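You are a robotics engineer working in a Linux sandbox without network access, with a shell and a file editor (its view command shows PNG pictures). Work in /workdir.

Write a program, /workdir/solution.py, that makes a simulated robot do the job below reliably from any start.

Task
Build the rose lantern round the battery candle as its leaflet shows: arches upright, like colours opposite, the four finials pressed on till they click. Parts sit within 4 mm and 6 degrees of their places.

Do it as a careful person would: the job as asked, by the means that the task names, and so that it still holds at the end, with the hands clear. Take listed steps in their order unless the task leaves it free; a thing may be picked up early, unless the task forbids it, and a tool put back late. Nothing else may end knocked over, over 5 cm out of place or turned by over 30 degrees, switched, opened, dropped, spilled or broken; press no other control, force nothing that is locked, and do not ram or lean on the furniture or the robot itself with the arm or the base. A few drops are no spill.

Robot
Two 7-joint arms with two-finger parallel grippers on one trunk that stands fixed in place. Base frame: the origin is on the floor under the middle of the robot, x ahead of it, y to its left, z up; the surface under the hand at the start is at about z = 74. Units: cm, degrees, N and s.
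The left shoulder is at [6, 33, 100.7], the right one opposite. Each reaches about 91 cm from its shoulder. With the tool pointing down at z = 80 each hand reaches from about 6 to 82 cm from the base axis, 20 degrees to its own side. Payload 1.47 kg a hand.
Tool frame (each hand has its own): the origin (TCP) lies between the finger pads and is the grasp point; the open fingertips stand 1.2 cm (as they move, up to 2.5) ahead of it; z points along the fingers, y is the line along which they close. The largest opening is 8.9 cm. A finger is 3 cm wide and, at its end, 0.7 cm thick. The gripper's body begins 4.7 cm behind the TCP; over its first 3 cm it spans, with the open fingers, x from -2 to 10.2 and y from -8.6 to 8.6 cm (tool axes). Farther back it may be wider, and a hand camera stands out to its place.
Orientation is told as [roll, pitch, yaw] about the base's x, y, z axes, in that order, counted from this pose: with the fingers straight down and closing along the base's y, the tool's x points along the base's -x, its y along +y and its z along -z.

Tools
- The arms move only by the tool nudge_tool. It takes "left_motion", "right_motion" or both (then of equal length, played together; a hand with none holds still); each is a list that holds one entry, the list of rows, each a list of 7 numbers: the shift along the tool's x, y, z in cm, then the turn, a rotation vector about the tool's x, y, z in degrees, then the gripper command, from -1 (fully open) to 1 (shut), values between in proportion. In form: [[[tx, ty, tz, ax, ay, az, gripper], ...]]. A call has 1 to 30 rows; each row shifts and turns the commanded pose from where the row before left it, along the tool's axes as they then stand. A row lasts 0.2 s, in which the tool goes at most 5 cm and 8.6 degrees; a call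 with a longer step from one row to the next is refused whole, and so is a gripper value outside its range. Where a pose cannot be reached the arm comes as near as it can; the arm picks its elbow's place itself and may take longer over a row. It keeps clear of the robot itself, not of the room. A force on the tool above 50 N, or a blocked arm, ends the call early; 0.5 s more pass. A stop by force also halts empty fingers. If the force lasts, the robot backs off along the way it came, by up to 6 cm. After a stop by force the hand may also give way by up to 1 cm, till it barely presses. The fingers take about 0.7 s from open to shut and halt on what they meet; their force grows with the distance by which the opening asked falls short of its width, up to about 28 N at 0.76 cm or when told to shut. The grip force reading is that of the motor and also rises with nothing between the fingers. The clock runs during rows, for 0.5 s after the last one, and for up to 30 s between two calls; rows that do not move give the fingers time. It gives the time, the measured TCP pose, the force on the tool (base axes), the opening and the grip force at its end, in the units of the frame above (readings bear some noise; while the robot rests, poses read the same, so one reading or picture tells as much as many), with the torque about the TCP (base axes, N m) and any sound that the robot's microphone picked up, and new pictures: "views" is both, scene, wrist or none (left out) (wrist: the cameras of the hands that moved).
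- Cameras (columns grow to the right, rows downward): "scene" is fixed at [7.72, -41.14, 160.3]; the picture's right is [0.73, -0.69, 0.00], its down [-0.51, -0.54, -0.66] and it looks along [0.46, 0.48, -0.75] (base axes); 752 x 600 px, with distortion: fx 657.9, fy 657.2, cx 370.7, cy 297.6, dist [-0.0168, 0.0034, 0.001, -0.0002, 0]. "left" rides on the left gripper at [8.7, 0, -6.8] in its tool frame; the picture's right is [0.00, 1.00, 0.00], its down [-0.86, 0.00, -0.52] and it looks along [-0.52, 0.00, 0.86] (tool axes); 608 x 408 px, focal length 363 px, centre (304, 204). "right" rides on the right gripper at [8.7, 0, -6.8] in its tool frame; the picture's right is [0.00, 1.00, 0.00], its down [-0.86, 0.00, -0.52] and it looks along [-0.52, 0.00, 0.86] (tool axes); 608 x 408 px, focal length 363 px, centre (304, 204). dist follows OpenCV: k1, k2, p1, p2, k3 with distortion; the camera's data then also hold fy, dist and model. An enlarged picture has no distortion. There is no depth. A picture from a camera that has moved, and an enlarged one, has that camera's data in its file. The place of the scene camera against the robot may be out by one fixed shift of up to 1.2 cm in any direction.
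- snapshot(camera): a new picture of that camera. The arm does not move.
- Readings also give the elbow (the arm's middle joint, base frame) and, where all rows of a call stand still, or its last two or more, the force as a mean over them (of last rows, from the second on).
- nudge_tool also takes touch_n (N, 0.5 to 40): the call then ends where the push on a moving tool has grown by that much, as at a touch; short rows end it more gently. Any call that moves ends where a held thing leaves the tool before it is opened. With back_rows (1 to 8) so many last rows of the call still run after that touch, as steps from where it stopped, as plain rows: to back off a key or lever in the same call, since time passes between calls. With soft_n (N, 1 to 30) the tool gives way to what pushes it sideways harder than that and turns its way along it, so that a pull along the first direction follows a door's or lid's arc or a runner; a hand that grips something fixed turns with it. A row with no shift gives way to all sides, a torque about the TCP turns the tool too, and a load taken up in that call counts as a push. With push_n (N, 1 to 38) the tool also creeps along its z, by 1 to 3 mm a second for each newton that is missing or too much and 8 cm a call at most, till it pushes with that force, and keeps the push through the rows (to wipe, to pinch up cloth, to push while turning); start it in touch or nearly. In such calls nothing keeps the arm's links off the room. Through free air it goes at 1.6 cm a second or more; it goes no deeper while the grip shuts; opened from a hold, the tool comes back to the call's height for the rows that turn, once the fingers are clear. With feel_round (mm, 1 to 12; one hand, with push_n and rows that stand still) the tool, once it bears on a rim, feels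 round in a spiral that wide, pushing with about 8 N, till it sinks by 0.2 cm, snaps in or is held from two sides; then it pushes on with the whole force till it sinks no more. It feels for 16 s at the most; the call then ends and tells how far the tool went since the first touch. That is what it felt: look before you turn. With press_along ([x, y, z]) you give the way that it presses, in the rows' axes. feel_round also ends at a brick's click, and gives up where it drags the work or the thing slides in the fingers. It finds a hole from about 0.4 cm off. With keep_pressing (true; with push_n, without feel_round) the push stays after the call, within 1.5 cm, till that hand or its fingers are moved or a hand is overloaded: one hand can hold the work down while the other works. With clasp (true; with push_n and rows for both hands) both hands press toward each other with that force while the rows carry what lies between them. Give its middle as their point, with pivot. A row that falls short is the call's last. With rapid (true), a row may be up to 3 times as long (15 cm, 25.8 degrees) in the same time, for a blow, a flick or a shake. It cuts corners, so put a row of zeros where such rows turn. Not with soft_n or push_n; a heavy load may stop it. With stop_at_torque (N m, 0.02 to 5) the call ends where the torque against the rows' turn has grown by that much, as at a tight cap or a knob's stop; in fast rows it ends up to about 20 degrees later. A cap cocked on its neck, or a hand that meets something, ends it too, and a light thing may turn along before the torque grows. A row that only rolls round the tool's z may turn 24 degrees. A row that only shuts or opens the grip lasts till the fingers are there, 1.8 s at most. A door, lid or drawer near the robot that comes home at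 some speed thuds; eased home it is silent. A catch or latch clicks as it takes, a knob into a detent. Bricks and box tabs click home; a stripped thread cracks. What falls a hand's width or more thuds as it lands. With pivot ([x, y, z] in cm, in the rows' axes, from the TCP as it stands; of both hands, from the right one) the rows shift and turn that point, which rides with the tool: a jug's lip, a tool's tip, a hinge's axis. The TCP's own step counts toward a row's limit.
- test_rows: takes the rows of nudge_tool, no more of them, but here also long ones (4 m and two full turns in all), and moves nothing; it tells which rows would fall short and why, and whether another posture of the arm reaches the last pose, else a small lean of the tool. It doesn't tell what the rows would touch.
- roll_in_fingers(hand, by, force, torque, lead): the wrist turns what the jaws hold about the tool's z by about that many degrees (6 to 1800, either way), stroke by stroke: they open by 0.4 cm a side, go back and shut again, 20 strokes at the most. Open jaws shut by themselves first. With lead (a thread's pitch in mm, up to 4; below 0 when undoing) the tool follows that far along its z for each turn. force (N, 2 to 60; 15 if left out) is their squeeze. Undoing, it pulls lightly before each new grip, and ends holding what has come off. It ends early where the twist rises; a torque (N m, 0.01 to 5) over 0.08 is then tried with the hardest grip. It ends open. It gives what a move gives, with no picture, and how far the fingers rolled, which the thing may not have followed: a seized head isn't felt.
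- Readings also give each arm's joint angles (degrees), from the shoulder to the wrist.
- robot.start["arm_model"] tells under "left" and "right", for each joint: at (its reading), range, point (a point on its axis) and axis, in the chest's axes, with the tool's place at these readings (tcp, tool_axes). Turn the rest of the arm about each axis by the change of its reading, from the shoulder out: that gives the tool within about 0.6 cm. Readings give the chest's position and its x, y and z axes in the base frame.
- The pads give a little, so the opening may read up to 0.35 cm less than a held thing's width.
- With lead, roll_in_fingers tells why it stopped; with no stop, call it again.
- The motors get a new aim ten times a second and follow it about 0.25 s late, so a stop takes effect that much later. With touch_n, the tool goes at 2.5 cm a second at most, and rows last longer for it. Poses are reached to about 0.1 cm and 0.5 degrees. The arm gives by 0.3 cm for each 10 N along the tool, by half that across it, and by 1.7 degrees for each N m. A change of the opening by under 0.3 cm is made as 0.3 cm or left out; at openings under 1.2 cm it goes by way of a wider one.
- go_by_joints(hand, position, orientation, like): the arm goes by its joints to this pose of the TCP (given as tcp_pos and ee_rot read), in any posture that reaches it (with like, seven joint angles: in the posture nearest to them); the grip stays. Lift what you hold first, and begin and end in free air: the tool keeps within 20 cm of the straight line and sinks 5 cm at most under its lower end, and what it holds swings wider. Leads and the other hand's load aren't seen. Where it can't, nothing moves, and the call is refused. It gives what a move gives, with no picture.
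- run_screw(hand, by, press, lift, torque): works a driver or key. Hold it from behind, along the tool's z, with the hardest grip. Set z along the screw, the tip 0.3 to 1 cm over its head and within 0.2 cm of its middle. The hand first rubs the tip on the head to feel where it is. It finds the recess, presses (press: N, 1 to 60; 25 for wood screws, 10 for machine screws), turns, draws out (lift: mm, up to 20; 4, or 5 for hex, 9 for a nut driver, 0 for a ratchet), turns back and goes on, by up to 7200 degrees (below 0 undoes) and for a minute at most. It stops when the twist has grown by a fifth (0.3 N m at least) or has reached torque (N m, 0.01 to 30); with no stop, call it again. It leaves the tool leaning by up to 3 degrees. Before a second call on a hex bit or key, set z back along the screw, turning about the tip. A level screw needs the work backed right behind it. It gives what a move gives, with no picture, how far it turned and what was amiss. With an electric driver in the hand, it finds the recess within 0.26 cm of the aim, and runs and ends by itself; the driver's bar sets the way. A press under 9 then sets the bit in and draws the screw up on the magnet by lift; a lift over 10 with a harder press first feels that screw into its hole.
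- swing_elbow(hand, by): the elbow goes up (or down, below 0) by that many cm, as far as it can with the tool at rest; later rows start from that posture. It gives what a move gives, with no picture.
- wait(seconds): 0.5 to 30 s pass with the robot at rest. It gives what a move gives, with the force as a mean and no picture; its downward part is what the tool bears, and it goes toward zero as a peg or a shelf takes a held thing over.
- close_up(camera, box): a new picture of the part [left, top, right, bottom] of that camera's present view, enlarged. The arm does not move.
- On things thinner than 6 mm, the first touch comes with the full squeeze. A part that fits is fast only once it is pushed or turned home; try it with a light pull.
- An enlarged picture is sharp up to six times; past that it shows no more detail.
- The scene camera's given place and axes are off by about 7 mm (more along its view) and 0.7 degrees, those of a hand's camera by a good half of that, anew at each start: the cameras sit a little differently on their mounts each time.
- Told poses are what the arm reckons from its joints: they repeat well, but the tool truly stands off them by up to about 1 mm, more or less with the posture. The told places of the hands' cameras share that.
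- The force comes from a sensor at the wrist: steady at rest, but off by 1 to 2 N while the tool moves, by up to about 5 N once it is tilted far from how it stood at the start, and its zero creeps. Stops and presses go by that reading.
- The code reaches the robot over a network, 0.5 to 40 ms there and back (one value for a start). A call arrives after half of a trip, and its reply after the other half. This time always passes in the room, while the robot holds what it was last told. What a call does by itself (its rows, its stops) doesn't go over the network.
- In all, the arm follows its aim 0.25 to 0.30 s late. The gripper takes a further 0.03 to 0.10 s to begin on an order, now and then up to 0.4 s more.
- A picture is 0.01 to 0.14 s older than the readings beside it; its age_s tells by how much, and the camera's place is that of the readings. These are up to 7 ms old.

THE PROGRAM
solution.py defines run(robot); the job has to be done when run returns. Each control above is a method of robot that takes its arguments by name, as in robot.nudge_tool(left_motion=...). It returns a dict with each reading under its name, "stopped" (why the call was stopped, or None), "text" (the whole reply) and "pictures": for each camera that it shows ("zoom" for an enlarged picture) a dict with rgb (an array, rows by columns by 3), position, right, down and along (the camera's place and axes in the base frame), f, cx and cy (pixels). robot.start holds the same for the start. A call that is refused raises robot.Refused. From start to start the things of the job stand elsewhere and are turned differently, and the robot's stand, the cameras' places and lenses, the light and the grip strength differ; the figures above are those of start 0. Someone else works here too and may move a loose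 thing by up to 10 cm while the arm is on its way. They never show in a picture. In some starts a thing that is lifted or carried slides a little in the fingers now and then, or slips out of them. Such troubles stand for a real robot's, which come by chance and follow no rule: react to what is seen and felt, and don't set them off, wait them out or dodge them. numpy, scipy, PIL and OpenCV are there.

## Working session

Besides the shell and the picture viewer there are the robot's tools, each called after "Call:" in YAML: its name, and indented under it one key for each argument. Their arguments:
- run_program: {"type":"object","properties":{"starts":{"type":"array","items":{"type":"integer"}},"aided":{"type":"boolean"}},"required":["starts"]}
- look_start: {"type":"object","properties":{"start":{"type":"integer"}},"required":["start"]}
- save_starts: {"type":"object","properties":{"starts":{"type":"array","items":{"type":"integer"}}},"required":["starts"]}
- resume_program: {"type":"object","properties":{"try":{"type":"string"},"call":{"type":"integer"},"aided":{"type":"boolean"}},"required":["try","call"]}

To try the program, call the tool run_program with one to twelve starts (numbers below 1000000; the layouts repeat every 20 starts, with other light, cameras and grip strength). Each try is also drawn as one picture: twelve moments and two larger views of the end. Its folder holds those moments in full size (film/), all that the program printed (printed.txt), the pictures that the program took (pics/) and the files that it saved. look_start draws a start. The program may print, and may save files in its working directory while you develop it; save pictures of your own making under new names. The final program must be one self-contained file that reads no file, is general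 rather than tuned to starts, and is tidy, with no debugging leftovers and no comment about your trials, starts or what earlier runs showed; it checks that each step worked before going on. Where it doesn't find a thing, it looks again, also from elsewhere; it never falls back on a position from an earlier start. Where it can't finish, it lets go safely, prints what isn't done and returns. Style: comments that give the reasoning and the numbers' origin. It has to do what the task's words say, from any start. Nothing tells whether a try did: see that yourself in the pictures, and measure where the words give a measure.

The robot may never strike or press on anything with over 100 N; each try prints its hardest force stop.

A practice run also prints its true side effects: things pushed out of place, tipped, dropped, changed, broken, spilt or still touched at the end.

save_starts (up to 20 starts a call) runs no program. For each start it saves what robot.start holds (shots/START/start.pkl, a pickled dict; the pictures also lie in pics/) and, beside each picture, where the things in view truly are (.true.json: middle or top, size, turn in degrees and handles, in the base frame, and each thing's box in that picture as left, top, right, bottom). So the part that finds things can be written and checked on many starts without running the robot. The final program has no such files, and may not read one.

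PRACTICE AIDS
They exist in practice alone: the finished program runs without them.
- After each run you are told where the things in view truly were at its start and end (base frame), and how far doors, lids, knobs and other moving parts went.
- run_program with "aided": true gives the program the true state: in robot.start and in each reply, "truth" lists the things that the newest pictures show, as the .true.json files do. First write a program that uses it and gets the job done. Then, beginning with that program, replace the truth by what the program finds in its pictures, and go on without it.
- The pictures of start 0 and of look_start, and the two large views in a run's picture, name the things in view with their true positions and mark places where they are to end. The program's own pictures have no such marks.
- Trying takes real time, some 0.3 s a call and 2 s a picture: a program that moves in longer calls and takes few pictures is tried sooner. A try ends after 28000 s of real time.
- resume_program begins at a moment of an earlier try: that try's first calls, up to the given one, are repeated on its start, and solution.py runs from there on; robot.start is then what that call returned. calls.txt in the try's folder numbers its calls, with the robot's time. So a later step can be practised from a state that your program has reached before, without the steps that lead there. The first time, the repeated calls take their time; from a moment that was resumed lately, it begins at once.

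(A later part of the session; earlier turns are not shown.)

```bash
cd /workdir && cat src/b_hand.py
```

```text
# ---------------------------------------------------------------- the hands

def goes_straight(a, b):
    """Over longer ways and turns, rows would let the elbow and wrist drift into awkward postures."""
    return np.linalg.norm(b.p - a.p) < 31 and angle_of(a.R.T @ b.R) < 14


class Hand:
    """One arm with its gripper and camera."""

    def __init__(self, cell, side):
        self.cell, self.robot, self.side = cell, cell.robot, side
        self.sign = 1 if side == "left" else -1
        self.arm = Linkage(self.robot.start, side)
        self.aim = self.pose            # rows count from the commanded pose, which no reading tells
        self.asked = FULL_OPEN
        self.mount = np.zeros(6)        # how the camera sits off its told place and axes
        self.calibrated = False
        self.shunned = []               # (pose, radius): where the hand had no way to, or failed
        self.balance = np.ones(3)       # gains that undo the camera's colour cast
        self.load, self.hold, self.held = None, None, None    # the held part, its pose in the tool frame, its grip

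    def reading(self, name):
        return np.array(self.cell.reply[f"{self.side}_{name}"], float)

    @property
    def pose(self):
        return Pose(self.reading("tcp_pos"),
                    Rotation.from_euler("xyz", self.reading("ee_rot"), degrees=True).as_matrix() @ DOWN)

    @property
    def opening(self):
        return float(self.reading("gripper_width"))

    @property
    def joints(self):
        return np.radians(self.reading("joint angles"))

    @property
    def other(self):
        return next(hand for hand in self.cell.hands if hand is not self)

    def rows(self, poses):
        steps = [a.inverse() @ b for a, b in zip([self.aim] + poses, poses)]
        grip = float(np.clip(1 - 2 * self.asked / FULL_OPEN, -1, 1))
        return {f"{self.side}_motion": [[[*map(float, s.p), *map(float, np.degrees(to_rotvec(s.R))), grip]
                                         for s in steps]]}

    def follow(self, poses, **options):
        """Runs through the poses; true if a touch ended it."""
        for i in range(0, len(poses), 30):
            part = poses[i:i + 30]
            reply = self.cell.note(self.robot.nudge_tool(**self.rows(part), **options))
            if self.arrive(reply, part[-1], "touch_n" in options):
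                return True
        return False

    def arrive(self, reply, goal, may_touch=False):
        """Takes stock after a move: is the part still there, and did the hand get where it should?"""
        now, stopped = self.pose, reply["stopped"]
        short = np.linalg.norm(now.p - goal.p) > 0.7 or angle_of(now.R.T @ goal.R) > 2.5
        # Poses are met to about 0.3 mm; leaning the belief toward the reading wears off any fixed offset.
        self.aim = now if stopped or short else \
            Pose(goal.p + 0.4 * (now.p - goal.p), goal.R @ from_rotvec(0.4 * to_rotvec(goal.R.T @ now.R)))
        if self.load and (self.opening < 0.4 * self.held.width or "left the" in (stopped or "")):
            part, self.load = self.load, None
            raise Dropped(f"the {part.name} slipped out of the fingers")
        if stopped and not may_touch:
            raise Trouble(f"the {self.side} hand was stopped ({stopped})")
        if short and not stopped:
            raise NoWay(f"the {self.side} hand doesn't reach so far")
        return bool(stopped)

    def go(self, goal, step=2.0, **options):
        return self.follow(between(self.aim, goal, step), **options)

    def shift(self, by, step=2.0, **options):
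        return self.go(self.aim.moved(by), step, **options)

    def press(self):
        """Presses straight down from a touch, harder by steps till it clicks, and eases off again."""
        start, idle, give = self.aim, self.reading("ft_force"), np.array([0, 0, 0.03])    # cm for each N, as told
        for force in (12, 20, 26, 31, 36, 41):
            goal = start.moved(-force * give)
            reply = self.cell.note(self.robot.nudge_tool(**self.rows(between(self.aim, goal, 0.1) + [goal])))
            self.aim, load = self.pose if reply["stopped"] else goal, self.reading("ft_force") - idle
            clicked = any(sound in str(reply.get("heard")) for sound in ("snap", "click"))
            trace(self, start)
            if clicked or reply["stopped"] or self.pose.p[2] < start.p[2] - 1.2:
                break
            # Under load the arm also bends sideways, enough to tip the lantern: the next step aims off by as much.
            give[:2] = (self.pose.p - goal.p - 0.015 * load)[:2] / max(load[2], 8)
            start = start.at_height(self.pose.p[2])
        self.go(start.at_height(self.pose.p[2]), 0.3)
        return clicked

    def grip(self, opening):
        if abs(opening - self.asked) > 0.05:
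            self.asked = opening
            self.cell.note(self.robot.nudge_tool(**self.rows([self.aim])))

    def balls(self, opening=None):
        """The hand and what it holds."""
        balls = hand_balls(self.opening if opening is None else opening)
        return np.vstack([balls, self.load.shape.balls_at(self.hold)]) if self.load else balls

    def whole_arm(self):
        return np.vstack([self.arm.balls(self.joints[None])[0], carried(self.balls()[::2], [self.pose])[0],
                          [[*(self.arm.shoulder - down * Z), 8] for down in range(0, 40, 8)]])    # its pedestal

    def gap_to_other(self, poses, q):
        mine = np.concatenate([self.arm.balls(q), carried(self.balls()[::2], poses)], 1)
        theirs = self.other.whole_arm()
        gaps = np.linalg.norm(mine[:, :, None, :3] - theirs[:, :3], axis=-1) - mine[:, :, None, 3] - theirs[:, 3]
        return gaps.min((1, 2))

    def is_free(self, a, b, boxes, air, margin_at):
        """Whether the hand can go from one (pose, posture) to the other."""
        if goes_straight(a[0], b[0]):
            poses = between(a[0], b[0], 1.0)
            if (clearance(carried(self.balls(), poses), boxes) < margin_at(np.array([t.p for t in poses]))).any():
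                return False
            poses = poses[::-4][::-1]
            q, strain = self.arm.solve(poses)
            if not np.isfinite(strain).all():
                return False
        else:    # the joints turn evenly; that way is only roughly known, so it needs the full air from end to end
            u = np.linspace(0, 1, int(np.abs(b[1] - a[1]) @ [70, 70, 50, 50, 30, 30, 10] / 2) + 3)[:, None]
            q = a[1] + u * (b[1] - a[1])
            p, R = self.arm.forward(q)[:2]
            way, poses = unit(b[0].p - a[0].p), [Pose(*pose) for pose in zip(p, R)]
            aside = np.linalg.norm(p - p[0] - np.outer((p - p[0]) @ way, way), axis=1)
            if aside.max() > 14 or p[:, 2].min() < min(p[0, 2], p[-1, 2]) - 3.5:    # the robot refuses 20 and 5
                return False
            if clearance(carried(self.balls(), poses), boxes).min() < air:
                return False
            poses, q = poses[::2], q[::2]
        gap = self.gap_to_other([a[0], *poses], np.vstack([a[1], q]))
        return clearance(self.arm.balls(q), boxes).min() > 1 and gap.min() > min(gap[0] - 0.5, 4)

    def route(self, goal, air, refused):
        """The plainest free chain of (pose, posture) to the goal: straight there, or by way of higher, nearer poses."""
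        boxes, now = self.cell.obstacles(), self.aim
        ends = clearance(carried(self.balls(), [now, goal]), boxes)

        def margin_at(p):
            """So much air all round; less only near an end that has less."""
            away = np.linalg.norm(p[:, None] - [now.p, goal.p], axis=2)
            return np.minimum((ends - 0.2 + air / 20 * np.maximum(away - 4, 0)).min(1), 0.7 * air)

        def ways_out(pose):
            inward, aside = unit(np.r_[(self.arm.shoulder - pose.p)[:2], 0]), unit(np.cross(pose.R[:, 1], Z))
            outs = [pose.moved(up * Z + near * inward) for up, near in
                    ((4, 0), (8, 0), (14, 0), (20, 0), (26, 0), (5, 8), (14, 8), (20, 10), (14, 18), (24, 18))]
            outs += [pose.moved(4 * Z + by * aside) for by in (-11, 11)] + [backed_off(pose, by) for by in (6, 12)]
            return [out for out in outs if out.p[2] < 114]

        middle = [Pose([x, y * self.sign, 107], tool_axes(180 + yaw * self.sign, 10))
                  for x, y, yaw in ((40, 18, 0), (50, 18, 0), (45, 0, -30), (42, 35, 10))]
        poses = [now, goal, *ways_out(goal), *ways_out(now), *middle]
        q, strain = self.arm.solve(poses)
        q[0], strain[0] = self.joints, 0
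        stops, roomy = list(zip(poses, q)), clearance(carried(self.balls(), poses), boxes) > air
        # Dijkstra's search; a leg is only checked when its turn comes.
        queue, done = [(0.0, [0])], set()
        while queue and np.isfinite(strain[1]):
            cost, chain = heapq.heappop(queue)
            i = chain[-1]
            if i in done or i and (any(np.allclose([poses[k].p for k in chain[-2:]], leg, atol=1) for leg in refused)
                                   or not self.is_free(stops[chain[-2]], stops[i], boxes, air, margin_at)):
                continue
            if i == 1:
                return [stops[k] for k in chain[1:]]
            done.add(i)
            for k in set(np.flatnonzero(np.isfinite(strain))) - done:
                if roomy[i] and roomy[k] or goes_straight(poses[i], poses[k]):
                    heapq.heappush(queue, (cost + 0.5 + 0.2 * strain[k] + np.linalg.norm(q[k] - q[i]), chain + [k]))
        return []

    def travel(self, goal):
        """Near things the hand goes straight; far and round it goes by its joints, into the posture that was planned."""
        refused = []
        while len(refused) < 5 and (chain := self.route(goal, 4, refused) or self.route(goal, 2, refused)):
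            for last, (pose, q) in zip([self.aim] + [pose for pose, _ in chain], chain):
                try:
                    if goes_straight(last, pose):
                        self.go(pose, 2.5)
                    else:
                        self.arrive(self.cell.note(self.robot.go_by_joints(
                            hand=self.side, position=pose.p.tolist(), like=np.degrees(q).tolist(),
                            orientation=Rotation.from_matrix(pose.R @ DOWN).as_euler("xyz", degrees=True).tolist())), pose)
                except (self.robot.Refused, NoWay):
                    refused.append([last.p, pose.p])
                    break
            else:
                return
        self.shunned.append((goal, 16))
        raise NoWay(f"the {self.side} hand has no free way")

    def travel_to_best(self, tools, costs):
        """Goes to the cheapest of these poses that there is a way to, and gives its index."""
        for i in np.argsort(costs)[:8]:
            if np.isfinite(costs[i]):
                with contextlib.suppress(NoWay):
                    self.travel(tools[i])
                    return i
        raise NoWay(f"the {self.side} hand has no free way")

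    def rest(self):
        """Out of the other arm's way, on its own side."""
        goal = Pose([30, 54 * self.sign, 104], tool_axes(180 + 40 * self.sign))
        if np.linalg.norm(self.aim.p - goal.p) > 1:
            self.travel(goal)

    def look(self, points=None, most=5.0):
        """A picture, enlarged round these points as far as they all fit in."""
        tool = self.pose
        if points is None:
            return View(self.robot.snapshot(camera=self.side)["pictures"][self.side], self, self.cell.hands)
        seen = (tool @ Pose(CAMERA_AT, CAMERA_AXES)).inverse().at(points)
        uv = np.clip(FOCAL * seen[:, :2] / np.maximum(seen[:, 2:], 1), -HALF_PICTURE, HALF_PICTURE)
        share = np.clip(((np.ptp(uv, axis=0) / 2 + 14) / HALF_PICTURE).max(), 1 / most, 1)    # 14 px: mount's error
        if share > 0.92:
            return self.look()
        middle = HALF_PICTURE + np.clip((uv.min(0) + uv.max(0)) / 2, (share - 1) * HALF_PICTURE,
                                        (1 - share) * HALF_PICTURE)
        box = np.r_[middle - share * HALF_PICTURE, middle + share * HALF_PICTURE].round().astype(int).tolist()
        return View(self.robot.close_up(camera=self.side, box=box)["pictures"]["zoom"], self, self.cell.hands)
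```

```bash
cd /workdir && cat src/c_shapes.py src/e_grips.py
```

```text
# ---------------------------------------------------------------- the parts

class Shape:
    """A kind of part: the edges and turned profiles that show in pictures, and the boxes that it fills."""

    def __init__(self, colour, grip, turns):
        self.colour, self.grip = colour, grip       # grip: its width between the fingers
        self.turns = np.arange(0, 360, turns)       # turns about its z that leave it alike
        self.lines, self.brims, self.lathes, self.boxes, self.solid = np.zeros((0, 6)), [], [], [], []

    def line(self, a, b, step=0.4, faces=None):
        """With the normals of its two faces, a line counts only where it is part of the outline."""
        way = np.subtract(b, a, dtype=float)
        length = np.linalg.norm(way)
        u = np.linspace(0.1, length - 0.1, max(2, int(length / step) + 1))[:, None]    # corners are left out
        line = np.hstack([a + u * unit(way), 0 * u + unit(way)])
        if faces:
            self.brims.append((line, faces))
        else:
            self.lines = np.vstack([self.lines, line])

    def square(self, middle, half, step=0.4):
        corners = middle + CORNERS * half / 4.5
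        for a, b in zip(corners, np.roll(corners, 1, 0)):
            self.line(a, b, step)

    def ring(self, middle, radius, count):
        a = np.arange(count) * 2 * np.pi / count
        out = np.c_[np.cos(a), np.sin(a), 0 * a]
        self.lines = np.vstack([self.lines, np.hstack([middle + radius * out, np.cross(Z, out)])])

    def box(self, low, high, solid=True):
        """Only solid boxes hide things; the others merely bound something round."""
        self.boxes.append((Pose(np.add(low, high) / 2), np.subtract(high, low) / 2))
        if solid:
            self.solid.append(self.boxes[-1])

    def edges(self, eye):
        """Points and directions [n, 6] of the edges and outlines as seen from there (own frame)."""
        found = [self.lines] + [line for line, (n, m) in self.brims
                                if ((eye - line[0, :3]) @ n > 0) != ((eye - line[0, :3]) @ m > 0)]
        a = np.arange(40) * 2 * np.pi / 40
        round_ = np.c_[np.cos(a), np.sin(a), 0 * a]
        for profile in self.lathes:    # (radius, height) from the bottom up
            normals = unit(np.diff(profile, axis=0)[:, ::-1] * [1, -1])
            for p, q, n in zip(profile, profile[1:], normals):
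                # A cone's outline lies where its normal is square to the line of sight.
                sight = eye - p[1] * Z
                c = (n[0] * p[0] - n[1] * sight[2]) / (n[0] * np.hypot(*sight[:2]) + 1e-9)
                count = int(np.linalg.norm(q - p) / 0.14)
                for side in (-1, 1) if abs(c) < 1 and count else ():
                    out = turn(Z, heading(sight) + side * np.degrees(np.arccos(c)))[:, 0]
                    r, z = (p + (q - p) * (np.arange(count)[:, None] + 0.5) / count).T
                    way = unit((q - p)[0] * out + (q - p)[1] * Z)
                    found.append(np.hstack([np.outer(r, out) + np.outer(z, Z), np.tile(way, (count, 1))]))
            for p, n, m in zip(profile[1:], normals, normals[1:]):
                # A convex rim is an outline where one of its faces turns away; a sharp one shows anyway.
                points = p[0] * round_ + p[1] * Z
                facing = [((k[0] * round_ + k[1] * Z) * (eye - points)).sum(1) > 0 for k in (n, m)]
                shown = facing[0] | facing[1] if n @ m < 0.3 else facing[0] ^ facing[1]
                if n[0] * m[1] > n[1] * m[0]:
                    found.append(np.hstack([points, np.cross(Z, round_)])[shown])
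        return np.vstack(found)

    def corners(self):
        signs = np.array(list(itertools.product((-1, 1), repeat=3)))
        return np.vstack([pose.at(signs * half) for pose, half in self.boxes])

    def balls_at(self, pose):
        balls = []
        for box, half in self.boxes:
            radius = min(half.min(), 0.9)
            spans = [np.linspace(radius - h, h - radius, int(np.ceil((h - radius) / 0.6)) + 1) for h in half]
            balls += [[*(pose @ box).at(p), radius] for p in itertools.product(*spans)]
        return np.array(balls)


def make_shapes():
    """Origins lie in the middle of the underside (the plinth's in its top), z up, y along the grip."""
    plinth = Shape("dark", 13, 90)
    plinth.box([-6.5, -6.5, -PLINTH_HIGH], [6.5, 6.5, 0])
    plinth.square(0 * Z, 6.5)
    plinth.square(-PLINTH_HIGH * Z, 6.5, 0.8)
    plinth.ring(0 * Z, 2.01, 24)

    crown = Shape("dark", CROWN_BAR, 90)
    for z in (0, CROWN_THICK):
        crown.square(z * Z, 6, 0.4 if z else 0.8)
        crown.square(z * Z, 6 - CROWN_BAR, 0.4 if z else 0.8)
    for s in (-1, 1):
        middle = s * (6 - CROWN_BAR / 2)
        crown.box([middle - CROWN_BAR / 2, -6, 0], [middle + CROWN_BAR / 2, 6, CROWN_THICK])
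        crown.box([-6, middle - CROWN_BAR / 2, 0], [6, middle + CROWN_BAR / 2, CROWN_THICK])
    for corner in CORNERS:
        plinth.square(corner, 0.835, 0.3)
        crown.ring(corner + CROWN_THICK * Z, 0.38, 12)

    post, h = Shape("wood", POST_WIDE, 90), POST_WIDE / 2
    post.box([-h, -h, 0], [h, h, POST_SHOULDER])
    post.box([-0.32, -0.32, POST_SHOULDER], [0.32, 0.32, POST_LONG], solid=False)
    post.square(0.08 * Z, h, 0.15)
    post.lathes.append(np.array([(0.32, POST_SHOULDER), (0.32, POST_LONG - 0.4), (0.11, POST_LONG), (0, POST_LONG)]))
    for R in (turn(Z, a) for a in post.turns):
        post.line(R @ [h, h, 0.1], R @ [h, h, POST_SHOULDER], 0.5)
        for s in (-1, 1):    # the groove's lips, and the shoulder beside them
            post.line(R @ [h, s * 0.18, POST_FOOT], R @ [h, s * 0.18, POST_SHOULDER], 1.0)
            post.line(R @ [h, s * 0.18, POST_SHOULDER], R @ [h, s * h, POST_SHOULDER], 0.2)

    panels, w, t = [Shape("red", PANEL_THICK, 180), Shape("green", PANEL_THICK, 180)], PANEL_WIDE / 2, PANEL_THICK / 2
    for panel in panels:
        panel.box([-w, -t, 0], [w, t, PANEL_HIGH])
        corners = np.array([[-w, 0, 0], [w, 0, 0], [w, 0, PANEL_HIGH], [-w, 0, PANEL_HIGH]])
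        for (a, b), face in itertools.product(zip(corners, np.roll(corners, 1, 0)), (Y, -Y)):
            panel.line(a + t * face, b + t * face, 0.3, (face, np.cross(unit(b - a), Y)))

    candle, r = Shape("wax", CANDLE_WIDE, 30), CANDLE_WIDE / 2
    candle.box([-r, -r, 0], [r, r, CANDLE_BODY], solid=False)
    candle.box([-0.4, -0.4, CANDLE_BODY], [0.4, 0.4, CANDLE_HIGH])    # the flame
    candle.solid += [(upright(CANDLE_BODY / 2 * Z, a), np.array([0.9 * r, 0.38 * r, CANDLE_BODY / 2]))
                     for a in range(0, 180, 45)]
    candle.lathes.append(np.array([(0, 0), (r - 0.1, 0), (r, 0.1), (r, CANDLE_BODY - 0.1), (r - 0.1, CANDLE_BODY),
                                   (0, CANDLE_BODY)]))
    candle.ring(CANDLE_BODY * Z, 1.6, 28)

    finial, r = Shape("brass", FINIAL_WIDE, 30), FINIAL_WIDE / 2
    finial.box([-r, -r, 0], [r, r, FINIAL_LONG], solid=False)
    finial.solid.append((Pose(Z), np.array([0.5, 0.5, 1.0])))
    finial.lathes.append(np.array([(0, 0), (0.75, 0), (r, 0.1), (r, 1.1), (0.7, 1.4), (r, 1.8), (0.6, 2.3),
                                   (0, FINIAL_LONG)]))
    return plinth, candle, post, *panels, crown, finial


PLINTH, CANDLE, POST, RED, GREEN, CROWN, FINIAL = make_shapes()
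PANELS, RACKED = (RED, GREEN), (POST, RED, GREEN)
NAMES = {PLINTH: "plinth", CANDLE: "candle", POST: "post", RED: "red panel", GREEN: "green panel", CROWN: "crown",
         FINIAL: "finial"}


class Part:
    """One part and where it is believed to be."""

    def __init__(self, shape, pose):
        self.shape, self.pose, self.name = shape, pose, NAMES[shape]

    def boxes(self, solid=False):
        return [(self.pose @ box, half) for box, half in (self.shape.solid if solid else self.shape.boxes)]

    def corners(self):
        return self.pose.at(self.shape.corners())

    @property
    def middle(self):
        return self.corners().mean(0)


# ---------------------------------------------------------------- grips

class Grip:
    """A way to hold a part: the tool's pose in the part's frame, the width held, and how unwelcome it is."""

    def __init__(self, pose, width, spare, cost):
        self.pose, self.width, self.cost = pose, width, cost
        self.opening = width + 2 * spare
        self.balls = hand_balls(self.opening)
        self.balls[:, 3] += 0.6 * (self.balls[:, 2] < -3.5)    # only the fingers may come really close to things


def high_grip(at, tilt, width):
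    """The middle of the pads, 0.8 cm ahead of the TCP, on a point. Tilting buys reach and costs view."""
    R = tool_axes(0, tilt)
    return Grip(Pose(at - 0.8 * R[:, 2], R), width, 0.8, (tilt / 32) ** 2)


def low_grip(at, tilt, width, yaw=0, frame=Pose(0 * Z), spare=0.8, cost=0.0):
    """The pads' lowest edge or corner on a point. A pad is 3.2 cm wide, its corners are rounded by 0.45."""
    R = tool_axes(yaw, tilt)
    corner = np.array([-1.15 if tilt >= 0 else 1.15, 0, finger_tip(width + 2 * spare) - 0.45])
    aside = turn(Z, yaw) @ X * -corner[0] * max(1 - abs(tilt) / 42, 0)    # a pad that lies flat is centred
    return Grip(frame @ Pose(at + 0.45 * Z + aside - R @ corner, R), width, spare, cost + (tilt / 32) ** 2)


def make_grips():
    standing = {
        # Above the recess's rim or, next to the tray's wall, above that.
        CANDLE: [low_grip(z * Z, tilt, CANDLE_WIDE, cost=z) for tilt in (0, 20, 35) for z in (0.7, 1.1)],
        POST: [high_grip((POST_SHOULDER - 1.5) * Z, tilt, POST_WIDE) for tilt in (0, 15, 27, 36)],
        # A tilted hand holds a panel toward its camera's side, to stay off the post behind it.
        RED: [high_grip(np.array([-tilt / 45, 0, PANEL_HIGH - 0.7]), tilt, PANEL_THICK) for tilt in (0, 18, 30, 40)],
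        CROWN: [low_grip(np.array([0, s * (6 - CROWN_BAR / 2), 0.05]), tilt, CROWN_BAR)
                for tilt in (0, 15, 30) for s in (-1, 1)],
        FINIAL: [low_grip(0.55 * Z, tilt, FINIAL_WIDE) for tilt in (0, 16, 30, 42)]}
    standing[GREEN] = standing[RED]
    ground = lying(FINIAL, Pose(0 * Z)).inverse()
    # To carry a lying finial: by its sides or its ends. Near the tray's wall the fingers open less and stand aside.
    carrying = {FINIAL: [low_grip(0.3 * Z + aside * turn(Z, yaw)[:, 0], tilt, FINIAL_LONG if yaw % 180 else FINIAL_WIDE,
                                  yaw, ground, spare, (yaw % 180) / 45 + abs(aside) - 2 * spare + 1.6)
                         for yaw in (0, 90, 180, 270) for spare in (0.8, 0.45)
                         for tilt, aside in ((0, 0), (0, -0.9), (0, 0.9), (22, 0), (42, 0))]}
    # To stand it up: the tool swings from 60 degrees on one side to 30 on the other, as far as the table lets it.
    raising = {FINIAL: [low_grip(np.array([0.25, 0, 0.15]), 60, FINIAL_WIDE, 0, ground, cost=-3.5)]}
    return standing, carrying, raising


STANDING_GRIPS, CARRYING_GRIPS, RAISING_GRIPS = make_grips()


def stands(pose):
    return pose.R[2, 2] > 0.8


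def alike(shape, pose):
    """The poses in which the part looks the same."""
    return [pose @ upright(0 * Z, a) for a in shape.turns] if stands(pose) else [pose]


def backed_off(tool, by):
    return tool @ Pose(-by * Z)


def effort(hand, tools, balls, rise, boxes):
    """What it costs to work at each tool pose, come to it from behind and lift from it (inf: can't be done)."""
    poses = [(tool, backed_off(tool, 4.5), tool.moved(rise * Z)) for tool in tools]
    gap = clearance(carried(balls, [pose for three in poses for pose in three]), boxes).reshape(-1, 3).min(1)
    cost, fitting = np.full(len(tools), np.inf), np.flatnonzero(gap > 0.1)
    if len(fitting):
        q, strain = hand.arm.solve([pose for i in fitting for pose in poses[i]])
        gap = np.minimum(gap[fitting], clearance(hand.arm.balls(q), boxes).reshape(-1, 3).min(1) - 1)
        cost[fitting] = (strain + (q[:, 6] / 2.5) ** 2).reshape(-1, 3).max(1) \
            + np.where(gap > 0.1, 0.5 / np.maximum(gap, 0.1), np.inf)
    for i in fitting:
        # A wrist far over on the other side gets in the other arm's way.
        cost[i] += (max(-hand.sign * backed_off(tools[i], 20).p[1], 0) / 18) ** 2
        cost[i] += 5 * sum(np.linalg.norm(tools[i].p - bad.p) < within and angle_of(tools[i].R.T @ bad.R) < 12
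                           for bad, within in hand.shunned)
    return cost
```

```bash
cd /workdir && cat src/d_vision.py
```

```text
# ---------------------------------------------------------------- seeing

def hidden(eye, points, boxes):
    """Whether a box lies between the eye and each point. Boxes shrink a hair so as not to hide their own faces."""
    result = np.zeros(len(points), bool)
    for pose, half in boxes:
        start, way = (eye - pose.p) @ pose.R, (points - eye) @ pose.R + 1e-9
        a, b = (0.02 - half - start) / way, (half - 0.02 - start) / way
        enter, leave = np.minimum(a, b).max(1), np.maximum(a, b).min(1)
        result |= (enter < leave) & (enter < 1) & (leave > 0)
    return result


class View:
    """A picture of a hand's camera."""

    def __init__(self, picture, hand, hands):
        u, _, v = np.linalg.svd(np.stack([picture["right"], picture["down"], picture["along"]], 1))
        self.told, self.hand = Pose(picture["position"], u @ v), hand
        self.f, self.centre = picture["f"], np.array([picture["cx"], picture["cy"]]) - 0.5
        self.rgb = picture["rgb"].astype(np.float32)
        self.size = np.array(self.rgb.shape[1::-1])
        self.slack = np.zeros(6)    # what the arm stands off its reading in this posture
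        self.hands = [(h.pose @ box, half) for h in hands for box, half in hand_boxes(h.opening, h is not hand)]
        self.masks = {}

    @property
    def camera(self):
        off = self.hand.mount + self.slack
        return self.told @ Pose(off[:3], from_rotvec(off[3:]))

    def pixels(self, points):
        seen = self.camera.inverse().at(points)
        return self.centre + self.f * seen[..., :2] / np.maximum(seen[..., 2:], 0.1)

    def on_level(self, pixels, z):
        """Where the rays of these pixels meet that height."""
        camera, flat = self.camera, (np.asarray(pixels) - self.centre) / self.f
        rays = np.concatenate([flat, np.ones_like(flat[..., :1])], -1) @ camera.R.T
        return camera.p + rays * (z - camera.p[2]) / np.minimum(rays[..., 2:], -0.01)

    def shows(self, points, boxes=()):
        uv = self.pixels(points)
        return (uv > 3).all(1) & (uv < self.size - 4).all(1) & ~hidden(self.camera.p, points, [*self.hands, *boxes])

    def mask(self, colour):
        """1 where the picture has that colour. Bounds lie midway between the kit's measured hues and saturations."""
        if not self.masks:
            balanced = cv2.GaussianBlur(self.rgb, (0, 0), 0.8) * self.hand.balance.astype(np.float32)
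            hue, sat, value = cv2.split(cv2.cvtColor(balanced, cv2.COLOR_RGB2HSV))
            r, g, b = cv2.split(balanced / np.maximum(value, 1)[..., None])
            hue = wrap(hue)
            grid = np.stack(np.meshgrid(*(np.arange(2, n, 4) for n in self.size)), -1)
            free = ~hidden(self.camera.p, self.on_level(grid, TABLE).reshape(-1, 3), self.hands)
            free = cv2.erode(free.reshape(grid.shape[:2]).astype(np.uint8), np.ones((3, 3)))
            self.masks = {name: mask.astype(np.float32) for name, mask in dict(
                free=cv2.resize(free, tuple(self.size), interpolation=cv2.INTER_NEAREST),
                teal=(r - b < -0.05) & (g - b > -0.07) & (sat < 0.22) & (value > 85),
                dark=(value < 102) & (sat < 0.25),
                pale=(value > 112) & (sat < 0.24) & (r - b > -0.04) & (r - g < 0.11),
                wax=(value > 55) & (sat < 0.26) & (r - b > -0.01) & (r - g < 0.16),    # pale, but also in shade
                white=(value > 115) & (sat < 0.24) & (r - b > -0.03) & (r - g < 0.11),
                cream=(value > 100) & (sat < 0.26) & (r - b > 0.04) & (r - g < 0.11),
                pink=(np.abs(hue + 12) < 18) & (sat > 0.13) & (sat < 0.42) & (value > 70),
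                wood=(np.abs(hue - 35) < 12) & (sat > 0.22) & (sat < 0.62) & (value > 40),
                gold=(np.abs(hue - 43) < 9) & (sat > 0.47) & (value > 45),
                brass=(np.abs(hue - 42) < 16) & (sat > 0.12) & (value > 30),    # gold, but also in glare and shade
                red=(np.abs(hue + 9) < 14) & (sat > 0.45),
                green=(np.abs(hue - 150) < 22) & (sat > 0.27) & (value < 130)).items()}
        return self.masks[colour]


def sample(image, pixels):
    return cv2.remap(image, pixels.astype(np.float32), None, cv2.INTER_LINEAR)


class Freedom:
    """Parts that move as one in a fit, by about so many cm and degrees along and about a frame's axes."""

    def __init__(self, parts, shift, swing, frame=None, above=0.0):
        self.parts, self.frame = parts, frame or parts[0].pose
        self.above = above    # edges under this height may be hidden in the rack
        self.sigma = np.r_[shift, np.radians(swing)]
        self.moved = np.zeros(6)

    def move(self, by):
        frame = self.frame @ Pose(by[:3], from_rotvec(by[3:]))
        for part in self.parts:
            part.pose = frame @ self.frame.inverse() @ part.pose
        self.frame, self.moved = frame, self.moved + by


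class Edges:
    """A part's edges in one view: the contrast along short lines across them, and how poses would shift them."""
    STEPS = np.arange(-24, 25)
    SPAN = 18    # steps that make up the reach

    def __init__(self, view, part, freedom, boxes, reach):
        camera, frame = view.camera, freedom.frame
        edges = part.shape.edges(part.pose.inverse().at(camera.p))
        points, ways = part.pose.at(edges[:, :3]), edges[:, 3:] @ part.pose.R.T
        shown = view.shows(points, boxes) & (points[:, 2] > freedom.above) \
            & (np.abs((unit(points - camera.p) * ways).sum(1)) < 0.99)
        points, ways, self.part, self.count = points[shown], ways[shown], part, shown.sum()
        if not self.count:
            return
        self.at, seen = view.pixels(points), camera.inverse().at(points)
        along = unit(view.pixels(points + 0.01 * ways) - self.at)
        self.across = along[:, ::-1] * [1, -1]
        self.scale = view.f / np.median(seen[:, 2])    # pixels per cm
        self.step = max(reach * self.scale, 2.2) / self.SPAN
        lines = self.at[:, None] + self.step * self.STEPS[:, None] * self.across[:, None]
        image = cv2.GaussianBlur(view.rgb, (0, 0), max(0.6 * self.step, 0.4))
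        profile = np.mean([sample(image, lines + k * max(self.step, 1) * along[:, None]) for k in range(-2, 3)], 0)
        width = max(0.6 / self.step, 1.0)
        slope = ndimage.gaussian_filter1d(profile, width, axis=1, order=1, mode="nearest")
        self.contrast = np.linalg.norm(slope, axis=2) * width * 2.5    # about the height of a sharp step
        # An edge counts only with the part's colour beside it, and a faint one nearly as much as a strong one.
        own = ndimage.maximum_filter1d(sample(view.mask(part.shape.colour), lines + 0), 2 * int(3 * width) + 1)
        self.merit = (0.25 + 0.75 * own) * self.contrast / (self.contrast + 10)
        self.merit *= ((lines > 1) & (lines < view.size - 2)).all(2)
        pull = np.c_[self.across, -(self.across * seen[:, :2]).sum(1) / seen[:, 2]] * view.f / seen[:, 2:]
        self.by_camera = -np.c_[pull, np.cross(seen, pull)]
        pull = pull @ camera.R.T @ frame.R
        self.by_part = np.c_[pull, np.cross(frame.inverse().at(points), pull)]

    def score(self, moves, of_camera):
        shifts = moves @ (self.by_camera if of_camera else self.by_part).T
        k = np.clip(np.rint(shifts / self.step), self.STEPS[0], self.STEPS[-1]).astype(int)
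        return self.merit[np.arange(self.count), k - self.STEPS[0]].sum(1)

    def nearest(self):
        """How many pixels each edge lies off the model, and that edge's merit."""
        c, rows = self.contrast, np.arange(self.count)
        peaks = self.merit[:, 1:-1] * (c[:, 1:-1] >= c[:, :-2]) * (c[:, 1:-1] > c[:, 2:])
        k = (peaks * np.exp(-(self.STEPS[1:-1] / self.SPAN) ** 2)).argmax(1) + 1
        a, b, d = c[rows, k - 1], c[rows, k], c[rows, k + 1]
        fine = np.clip(0.5 * (a - d) / np.minimum(a - 2 * b + d, -1e-6), -1, 1)
        return (self.STEPS[k] + fine) * self.step, peaks[rows, k - 1]


def search(edges, so_far, sigma, breadth, of_camera=False):
    """The small move that lays the most of these edges on the pictures': random tries, ever closer round the best."""
    chance, best, spread = np.random.default_rng(0), np.zeros(6), sigma * breadth
    for _ in range(5 if edges else 0):
        moves = np.vstack([best, best + spread * chance.standard_normal((700, 6))])
        merit = sum(e.score(moves, of_camera) for e in edges) / sum(e.count for e in edges)
        best = moves[(merit - 0.004 * (((so_far + moves) / sigma) ** 2).sum(1)).argmax()]
        spread = spread * 0.55
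    return best


def fit(views, freedoms, others=(), reach=0.8, slack=0.03, calibrate=False):
    """Moves the parts till their edges lie on those in the pictures; gives the share of edges found, by part and freedom.

    A search within the reach (cm) finds the right edges, then robust least squares settles on them.
    slack is how far each camera may stand off its reading; with calibrate its mount is fitted too.
    """
    parts = [part for freedom in freedoms for part in freedom.parts]
    slack = np.outer(np.broadcast_to(slack, len(views)), [1, 1, 1, 1 / 35, 1 / 35, 1 / 35])    # 35 cm: a usual lever

    def measure(chosen, within, seen=views):
        boxes = [box for part in {*parts, *others} for box in part.boxes(solid=True)]
        found = [(i, j, Edges(view, part, freedom, boxes, within)) for i, view in enumerate(seen)
                 for j, freedom in enumerate(chosen) for part in freedom.parts]
        return [entry for entry in found if entry[2].count]

    # A view with much slack is first laid onto what the others show.
    firm = [view for view, play in zip(views, slack) if play[0] < 0.1]
    for seen, within in [(firm, reach)] * (len(firm) < len(views)) + [(views, reach), (views, reach / 2.5)]:
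        for freedom in freedoms:
            edges = [entry[2] for entry in measure([freedom], within, seen)]
            freedom.move(search(edges, freedom.moved, freedom.sigma, within / reach))
        for view, play in zip(views, slack):
            if view not in firm:
                edges = [entry[2] for entry in measure(freedoms, within, [view])]
                view.slack += search(edges, view.slack, play, within / reach, of_camera=True)

    mount = [0.4] * 3 + [0.008] * 3 if calibrate else [1e-6] * 6    # the mount's stated error
    sigma = np.concatenate([*(freedom.sigma for freedom in freedoms), *slack, mount])
    for within in (0.3, 0.2, 0.12, 0.07) if calibrate else (0.14, 0.08, 0.06):
        entries = measure(freedoms, within)
        if not entries:
            return dict.fromkeys((*parts, *freedoms), 0.0)
        rows = []
        for i, j, e in entries:
            J = np.zeros((e.count, len(sigma) // 6, 6))
            J[:, j], J[:, len(freedoms) + i], J[:, -1] = e.by_part, e.by_camera, e.by_camera
            off, merit = e.nearest()
            merit = merit * min(np.sqrt(40 / e.count), 1)    # the points of one part err together
            rows.append(np.c_[J.reshape(e.count, -1), off, merit, np.full(e.count, e.step * e.SPAN)])
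        rows = np.vstack(rows)
        J, (off, merit, span) = rows[:, :-3], rows[:, -3:].T
        so_far = np.concatenate([f.moved for f in freedoms] + [v.slack for v in views] + [views[0].hand.mount * calibrate])
        change = np.zeros(len(sigma))
        for tolerance in (0.8, 0.5, 0.35, 0.25):
            weight = (merit / (0.2 * span) / (1 + ((off - J @ change) / (tolerance * span)) ** 2)) ** 2 / 2
            change = np.linalg.solve(J.T @ (J * weight[:, None]) + np.diag(sigma ** -2.0),
                                     J.T @ (weight * off) - so_far / sigma ** 2)
        change = change.reshape(-1, 6)
        for freedom, by in zip(freedoms, change):
            freedom.move(by)
        for view, by in zip(views, change[len(freedoms):]):
            view.slack += by
        views[0].hand.mount += change[-1]

    tally = {key: np.array([0.0, 4.0]) for key in (*parts, *freedoms)}    # what hardly shows gets a low share
    for _, j, e in measure(freedoms, 0.1):
        off, merit = e.nearest()
        for key in (e.part, freedoms[j]):
            tally[key] += ((np.abs(off) < 0.6 + 0.035 * e.scale) & (merit > 0.3)).sum(), e.count
    return {key: found / count for key, (found, count) in tally.items()}


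# ---------------------------------------------------------------- finding

CELL = 0.25    # the maps' grain
UNSEEN = [(Pose([60, 0, TABLE]), np.array([42, 120, 17.0])),    # what may stand on the table,
          (Pose([95, 0, TABLE]), np.array([15, 120, 28.0]))]    # and along its back
GROUND = np.stack(np.meshgrid(np.arange(20, 96, CELL), np.arange(-62, 52, CELL), [0.0], indexing="ij"), -1)[:, :, 0]


def map_index(points):
    """Column and row in a map."""
    return (points - GROUND[0, 0])[..., 1::-1] / CELL


def level_map(views, colour, heights):
    """For each spot over the table, the share of the looks at these heights that show the colour."""
    hits, looks = 0, 1e-3
    for view, z in itertools.product(views, heights):
        uv = view.pixels(GROUND + z * Z)
        hits = hits + sample(view.mask(colour) * view.mask("free"), uv)
        looks = looks + sample(view.mask("free"), uv)
    return (hits / looks).astype(np.float32)


def mean_at(level, offsets):
    """The map's mean over these offsets from each spot."""
    k = np.rint(np.asarray(offsets)[:, :2] / CELL).astype(int)
    half = np.abs(k).max()
    kernel = np.zeros((2 * half + 1,) * 2, np.float32)
    np.add.at(kernel, tuple((k + half).T), 1 / len(k))
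    return cv2.filter2D(level, -1, kernel, borderType=cv2.BORDER_CONSTANT)


def circle(radius):
    return np.array([turn(Z, a)[:, 0] * radius for a in range(0, 360, 15)])


def best_spots(scores, yaws, least, apart, z):
    """Upright poses at the peaks of score maps (one for each yaw), the best first."""
    scores = np.array(scores)
    top, poses = scores.max(0), []
    while top.max() > least and len(poses) < 12:
        # The middle of the peak's plateau.
        i = np.unravel_index(top.argmax(), top.shape)
        p = GROUND[(top > top[i] - 0.03) & (flat_distance(GROUND, GROUND[i]) < 1.2)].mean(0)
        poses.append(upright(p + z * Z, yaws[scores[:, i[0], i[1]].argmax()]))
        top[flat_distance(GROUND, p) < apart] = 0
    return poses


def find_squares(views, z, half, window):
    """Dark squares whose top is at that height, with a window, without one, or either (None)."""
    dark, yaws = level_map(views, "dark", [z]), np.arange(0, 90, 5)
    side = np.c_[np.ones(9), np.linspace(-1, 1, 9), np.zeros(9)]
    rims = [np.vstack([side @ turn(Z, yaw + a).T for a in (0, 90, 180, 270)]) for yaw in yaws]
    middle = mean_at(dark, circle(2.6))
    odd = 0 if window is None else 0.6 * (middle if window else 1 - middle)
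    return best_spots([mean_at(dark, rim * (half - 0.5)) - 0.7 * mean_at(dark, rim * (half + 0.7)) - odd
                       for rim in rims], yaws, 0.35, 9, z)


def find_candles(views):
    z = TABLE + TRAY_FLOOR
    pale = level_map(views, "pale", [z + CANDLE_BODY - 0.3])
    return best_spots([mean_at(pale, circle(1.4)) - 1.5 * mean_at(pale, circle(2.8))], [0], 0.4, 4, z)


def find_posts(views):
    z = TABLE + RACK_FLOOR
    wood = level_map(views, "wood", z + np.array([3, 5, 7, 9, 11])) - 0.3 * level_map(views, "wood", [z + 15])
    return best_spots([mean_at(wood, circle(0.4)) - mean_at(wood, circle(2.6))], [0], 0.4, 3.5, z)


def find_panels(views, colour):
    """The plain rim of a panel: its top and, lower down, its two sides."""
    z, yaws = TABLE + RACK_FLOOR, np.arange(0, 180, 4)
    top, sides = level_map(views, colour, [z + PANEL_HIGH - 0.5]), level_map(views, colour, z + np.array([4, 6, 8]))
    top = 0.6 * top - 0.3 * level_map(views, colour, [z + PANEL_HIGH + 2])
    ways = [turn(Z, yaw)[:, 0] for yaw in yaws]
    return best_spots([mean_at(top, np.outer(np.linspace(-3.6, 3.6, 15), way))
                       + 0.4 * mean_at(sides, np.outer([-3.6, 3.6], way)) for way in ways], yaws, 0.33, 6, z)


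def find_finials(views):
    """Only their places: which way they point takes a closer look."""
    gold = level_map(views, "gold", [TABLE + 1.1])
    return best_spots([mean_at(gold, circle(0.45)) - 0.8 * mean_at(gold, circle(1.9))], [0], 0.45, 1.6, TABLE)


def find_patches(views, colour, z, but=()):
    """The map's spots [n, 3] of each patch of that colour that is bigger than a hand, outside those boxes."""
    level = level_map(views, colour, [z]) > 0.3
    for pose, half in but:
        level &= (np.abs(pose.inverse().at(GROUND)) > half)[..., :2].any(-1)
    level = cv2.morphologyEx(level.astype(np.uint8), cv2.MORPH_OPEN, np.ones((3, 3)))
    labels, count = ndimage.label(cv2.morphologyEx(level, cv2.MORPH_CLOSE, np.ones((5, 5))))
    return [spots for spots in (GROUND[labels == i + 1] for i in range(count)) if len(spots) * CELL ** 2 > 45]


def keep_to_table(views):
    """Blanks what lies beyond the table's edges: the floor has the posts' colour."""
    table = np.zeros(GROUND.shape[:2], np.float32)
    spots = np.vstack([GROUND[0, :1], *find_patches(views, "teal", TABLE)])
    cv2.fillConvexPoly(table, cv2.convexHull(map_index(spots[1:] if len(spots) > 1 else spots).astype(np.int32)), 1)
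    for view in views:
        pixels = np.stack(np.meshgrid(*map(np.arange, view.size)), -1)
        view.mask("free")[:] *= sample(table, map_index(view.on_level(pixels, TABLE)))


def box_round(spots, high):
    (x, y), size, yaw = cv2.minAreaRect(spots[:, :2].astype(np.float32))
    return upright([x, y, TABLE + high / 2], yaw), np.r_[size, high] / 2


def leaflet_box(spots):
    """The leaflet's board is 42 cm wide and 30 long, and leans back by about 30 degrees from the patch's near side."""
    hull = cv2.convexHull(spots[:, :2].astype(np.float32), clockwise=False)[:, 0]
    hull = cv2.approxPolyDP(hull[:, None], 0.8, True)[:, 0]
    a, b = max(zip(hull, np.roll(hull, -1, 0)), key=lambda side: side[0][1] - side[1][1] - side[0][0])
    foot, half = upright(np.r_[a, TABLE], heading(a - b) - 90), np.array([3, 22, 16])
    along = foot.inverse().at(spots)
    along = along[along[:, 0] < 6, 1]
    return foot @ Pose(0 * Z, turn(Y, 26)) @ Pose([half[0], (along.min() + along.max()) / 2, half[2]]), half


def find_scenery(views, rack_at):
    """Boxes for what stands about (leaflet, rack, shirts, the tray's rim), and for the rack's and tray's floors."""
    boxes, floors = [], []
    for spots in find_patches(views, "pink", TABLE + RAIL_TOP):
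        pose, half = box_round(spots, RAIL_TOP)
        if np.abs(half[:2] - 12).max() < 2.5:    # the tray is 25 by 23 cm
            floors.append(box_round(spots, TRAY_FLOOR))
            for axis, s in itertools.product((X, Y), (-1, 1)):
                boxes.append((pose @ Pose(s * axis * (half - 0.3)), half * (1 - axis) + 0.3 * axis))
    shirts = [box_round(spots, 6.5) for spots in find_patches(views, "cream", TABLE + 0.5, floors)
              if flat_distance(spots.mean(0), rack_at) > 20 and spots[:, 0].min() < 66]
    white = find_patches(views, "white", TABLE + 0.5, floors + shirts)
    boards = [leaflet_box(spots) for spots in white if spots[:, 0].min() > 60 and np.ptp(spots[:, 1]) > 28]
    rack = [spots for spots in white if flat_distance(spots.mean(0), rack_at) < 15]    # the panels' shade may split it
    if rack:
        boxes.append(box_round(np.vstack(rack), RACK_TOP))
        floors.append(box_round(np.vstack(rack), RACK_FLOOR))
    return boxes + shirts + (boards or UNSEEN[1:]), floors


def lying(shape, ground):
    """A long part on its side, its middle over the ground pose, pointing along that pose's x."""
    low, high = shape.corners().min(0), shape.corners().max(0)
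    return ground @ Pose([-high[2] / 2, 0, -low[0]], turn(Y, 90))


def finial_pose(view, near, floor):
    """The finial nearest to that spot, standing or lying, whichever outline covers its gold best; or None."""
    scale = view.f / np.linalg.norm(near - view.camera.p)
    grain = min(16 / scale, 1)    # 16 px a cm are enough here
    gold = cv2.resize(view.mask("gold") * view.mask("free"), None, fx=grain, fy=grain, interpolation=cv2.INTER_AREA)
    gold = ndimage.binary_fill_holes(cv2.morphologyEx(gold, cv2.MORPH_CLOSE, np.ones((5, 5))) > 0.5)
    labels, count = ndimage.label(gold)
    blobs = [(np.argwhere(labels == i + 1)[:, ::-1].mean(0), labels == i + 1) for i in range(count)]
    blobs = [(view.on_level((at + 0.5) / grain - 0.5, floor + 0.9), at, blob) for at, blob in blobs
             if blob.sum() > 1.2 * (scale * grain) ** 2]
    if not blobs:
        return None
    spot, at, blob = min(blobs, key=lambda entry: flat_distance(entry[0], near))
    rings = np.array([circle(r) + z * Z for r, z in FINIAL.lathes[0]])
    best = (0.7, None)
    for pose in [upright(spot - 0.9 * Z)] + [lying(FINIAL, upright(spot - 0.9 * Z, yaw)) for yaw in range(0, 360, 10)]:
        for _ in range(2):    # the second time with the outline's middle on the blob's
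            outline, uv = np.zeros(blob.shape, np.uint8), (view.pixels(pose.at(rings)) + 0.5) * grain - 0.5
            for pair in np.concatenate([uv[:-1], uv[1:]], 1):
                cv2.fillConvexPoly(outline, cv2.convexHull(np.rint(16 * pair).astype(np.int32)), 1, cv2.LINE_8, 4)
            middle = np.argwhere(outline)[:, ::-1].mean(0) if outline.any() else at
            pose = pose.moved(spot - view.on_level((middle + 0.5) / grain - 0.5, spot[2]))
        overlap = (blob & (outline > 0)).sum() / (blob | (outline > 0)).sum()
        best = max(best, (overlap, pose), key=lambda entry: entry[0])
    return best[1]
```

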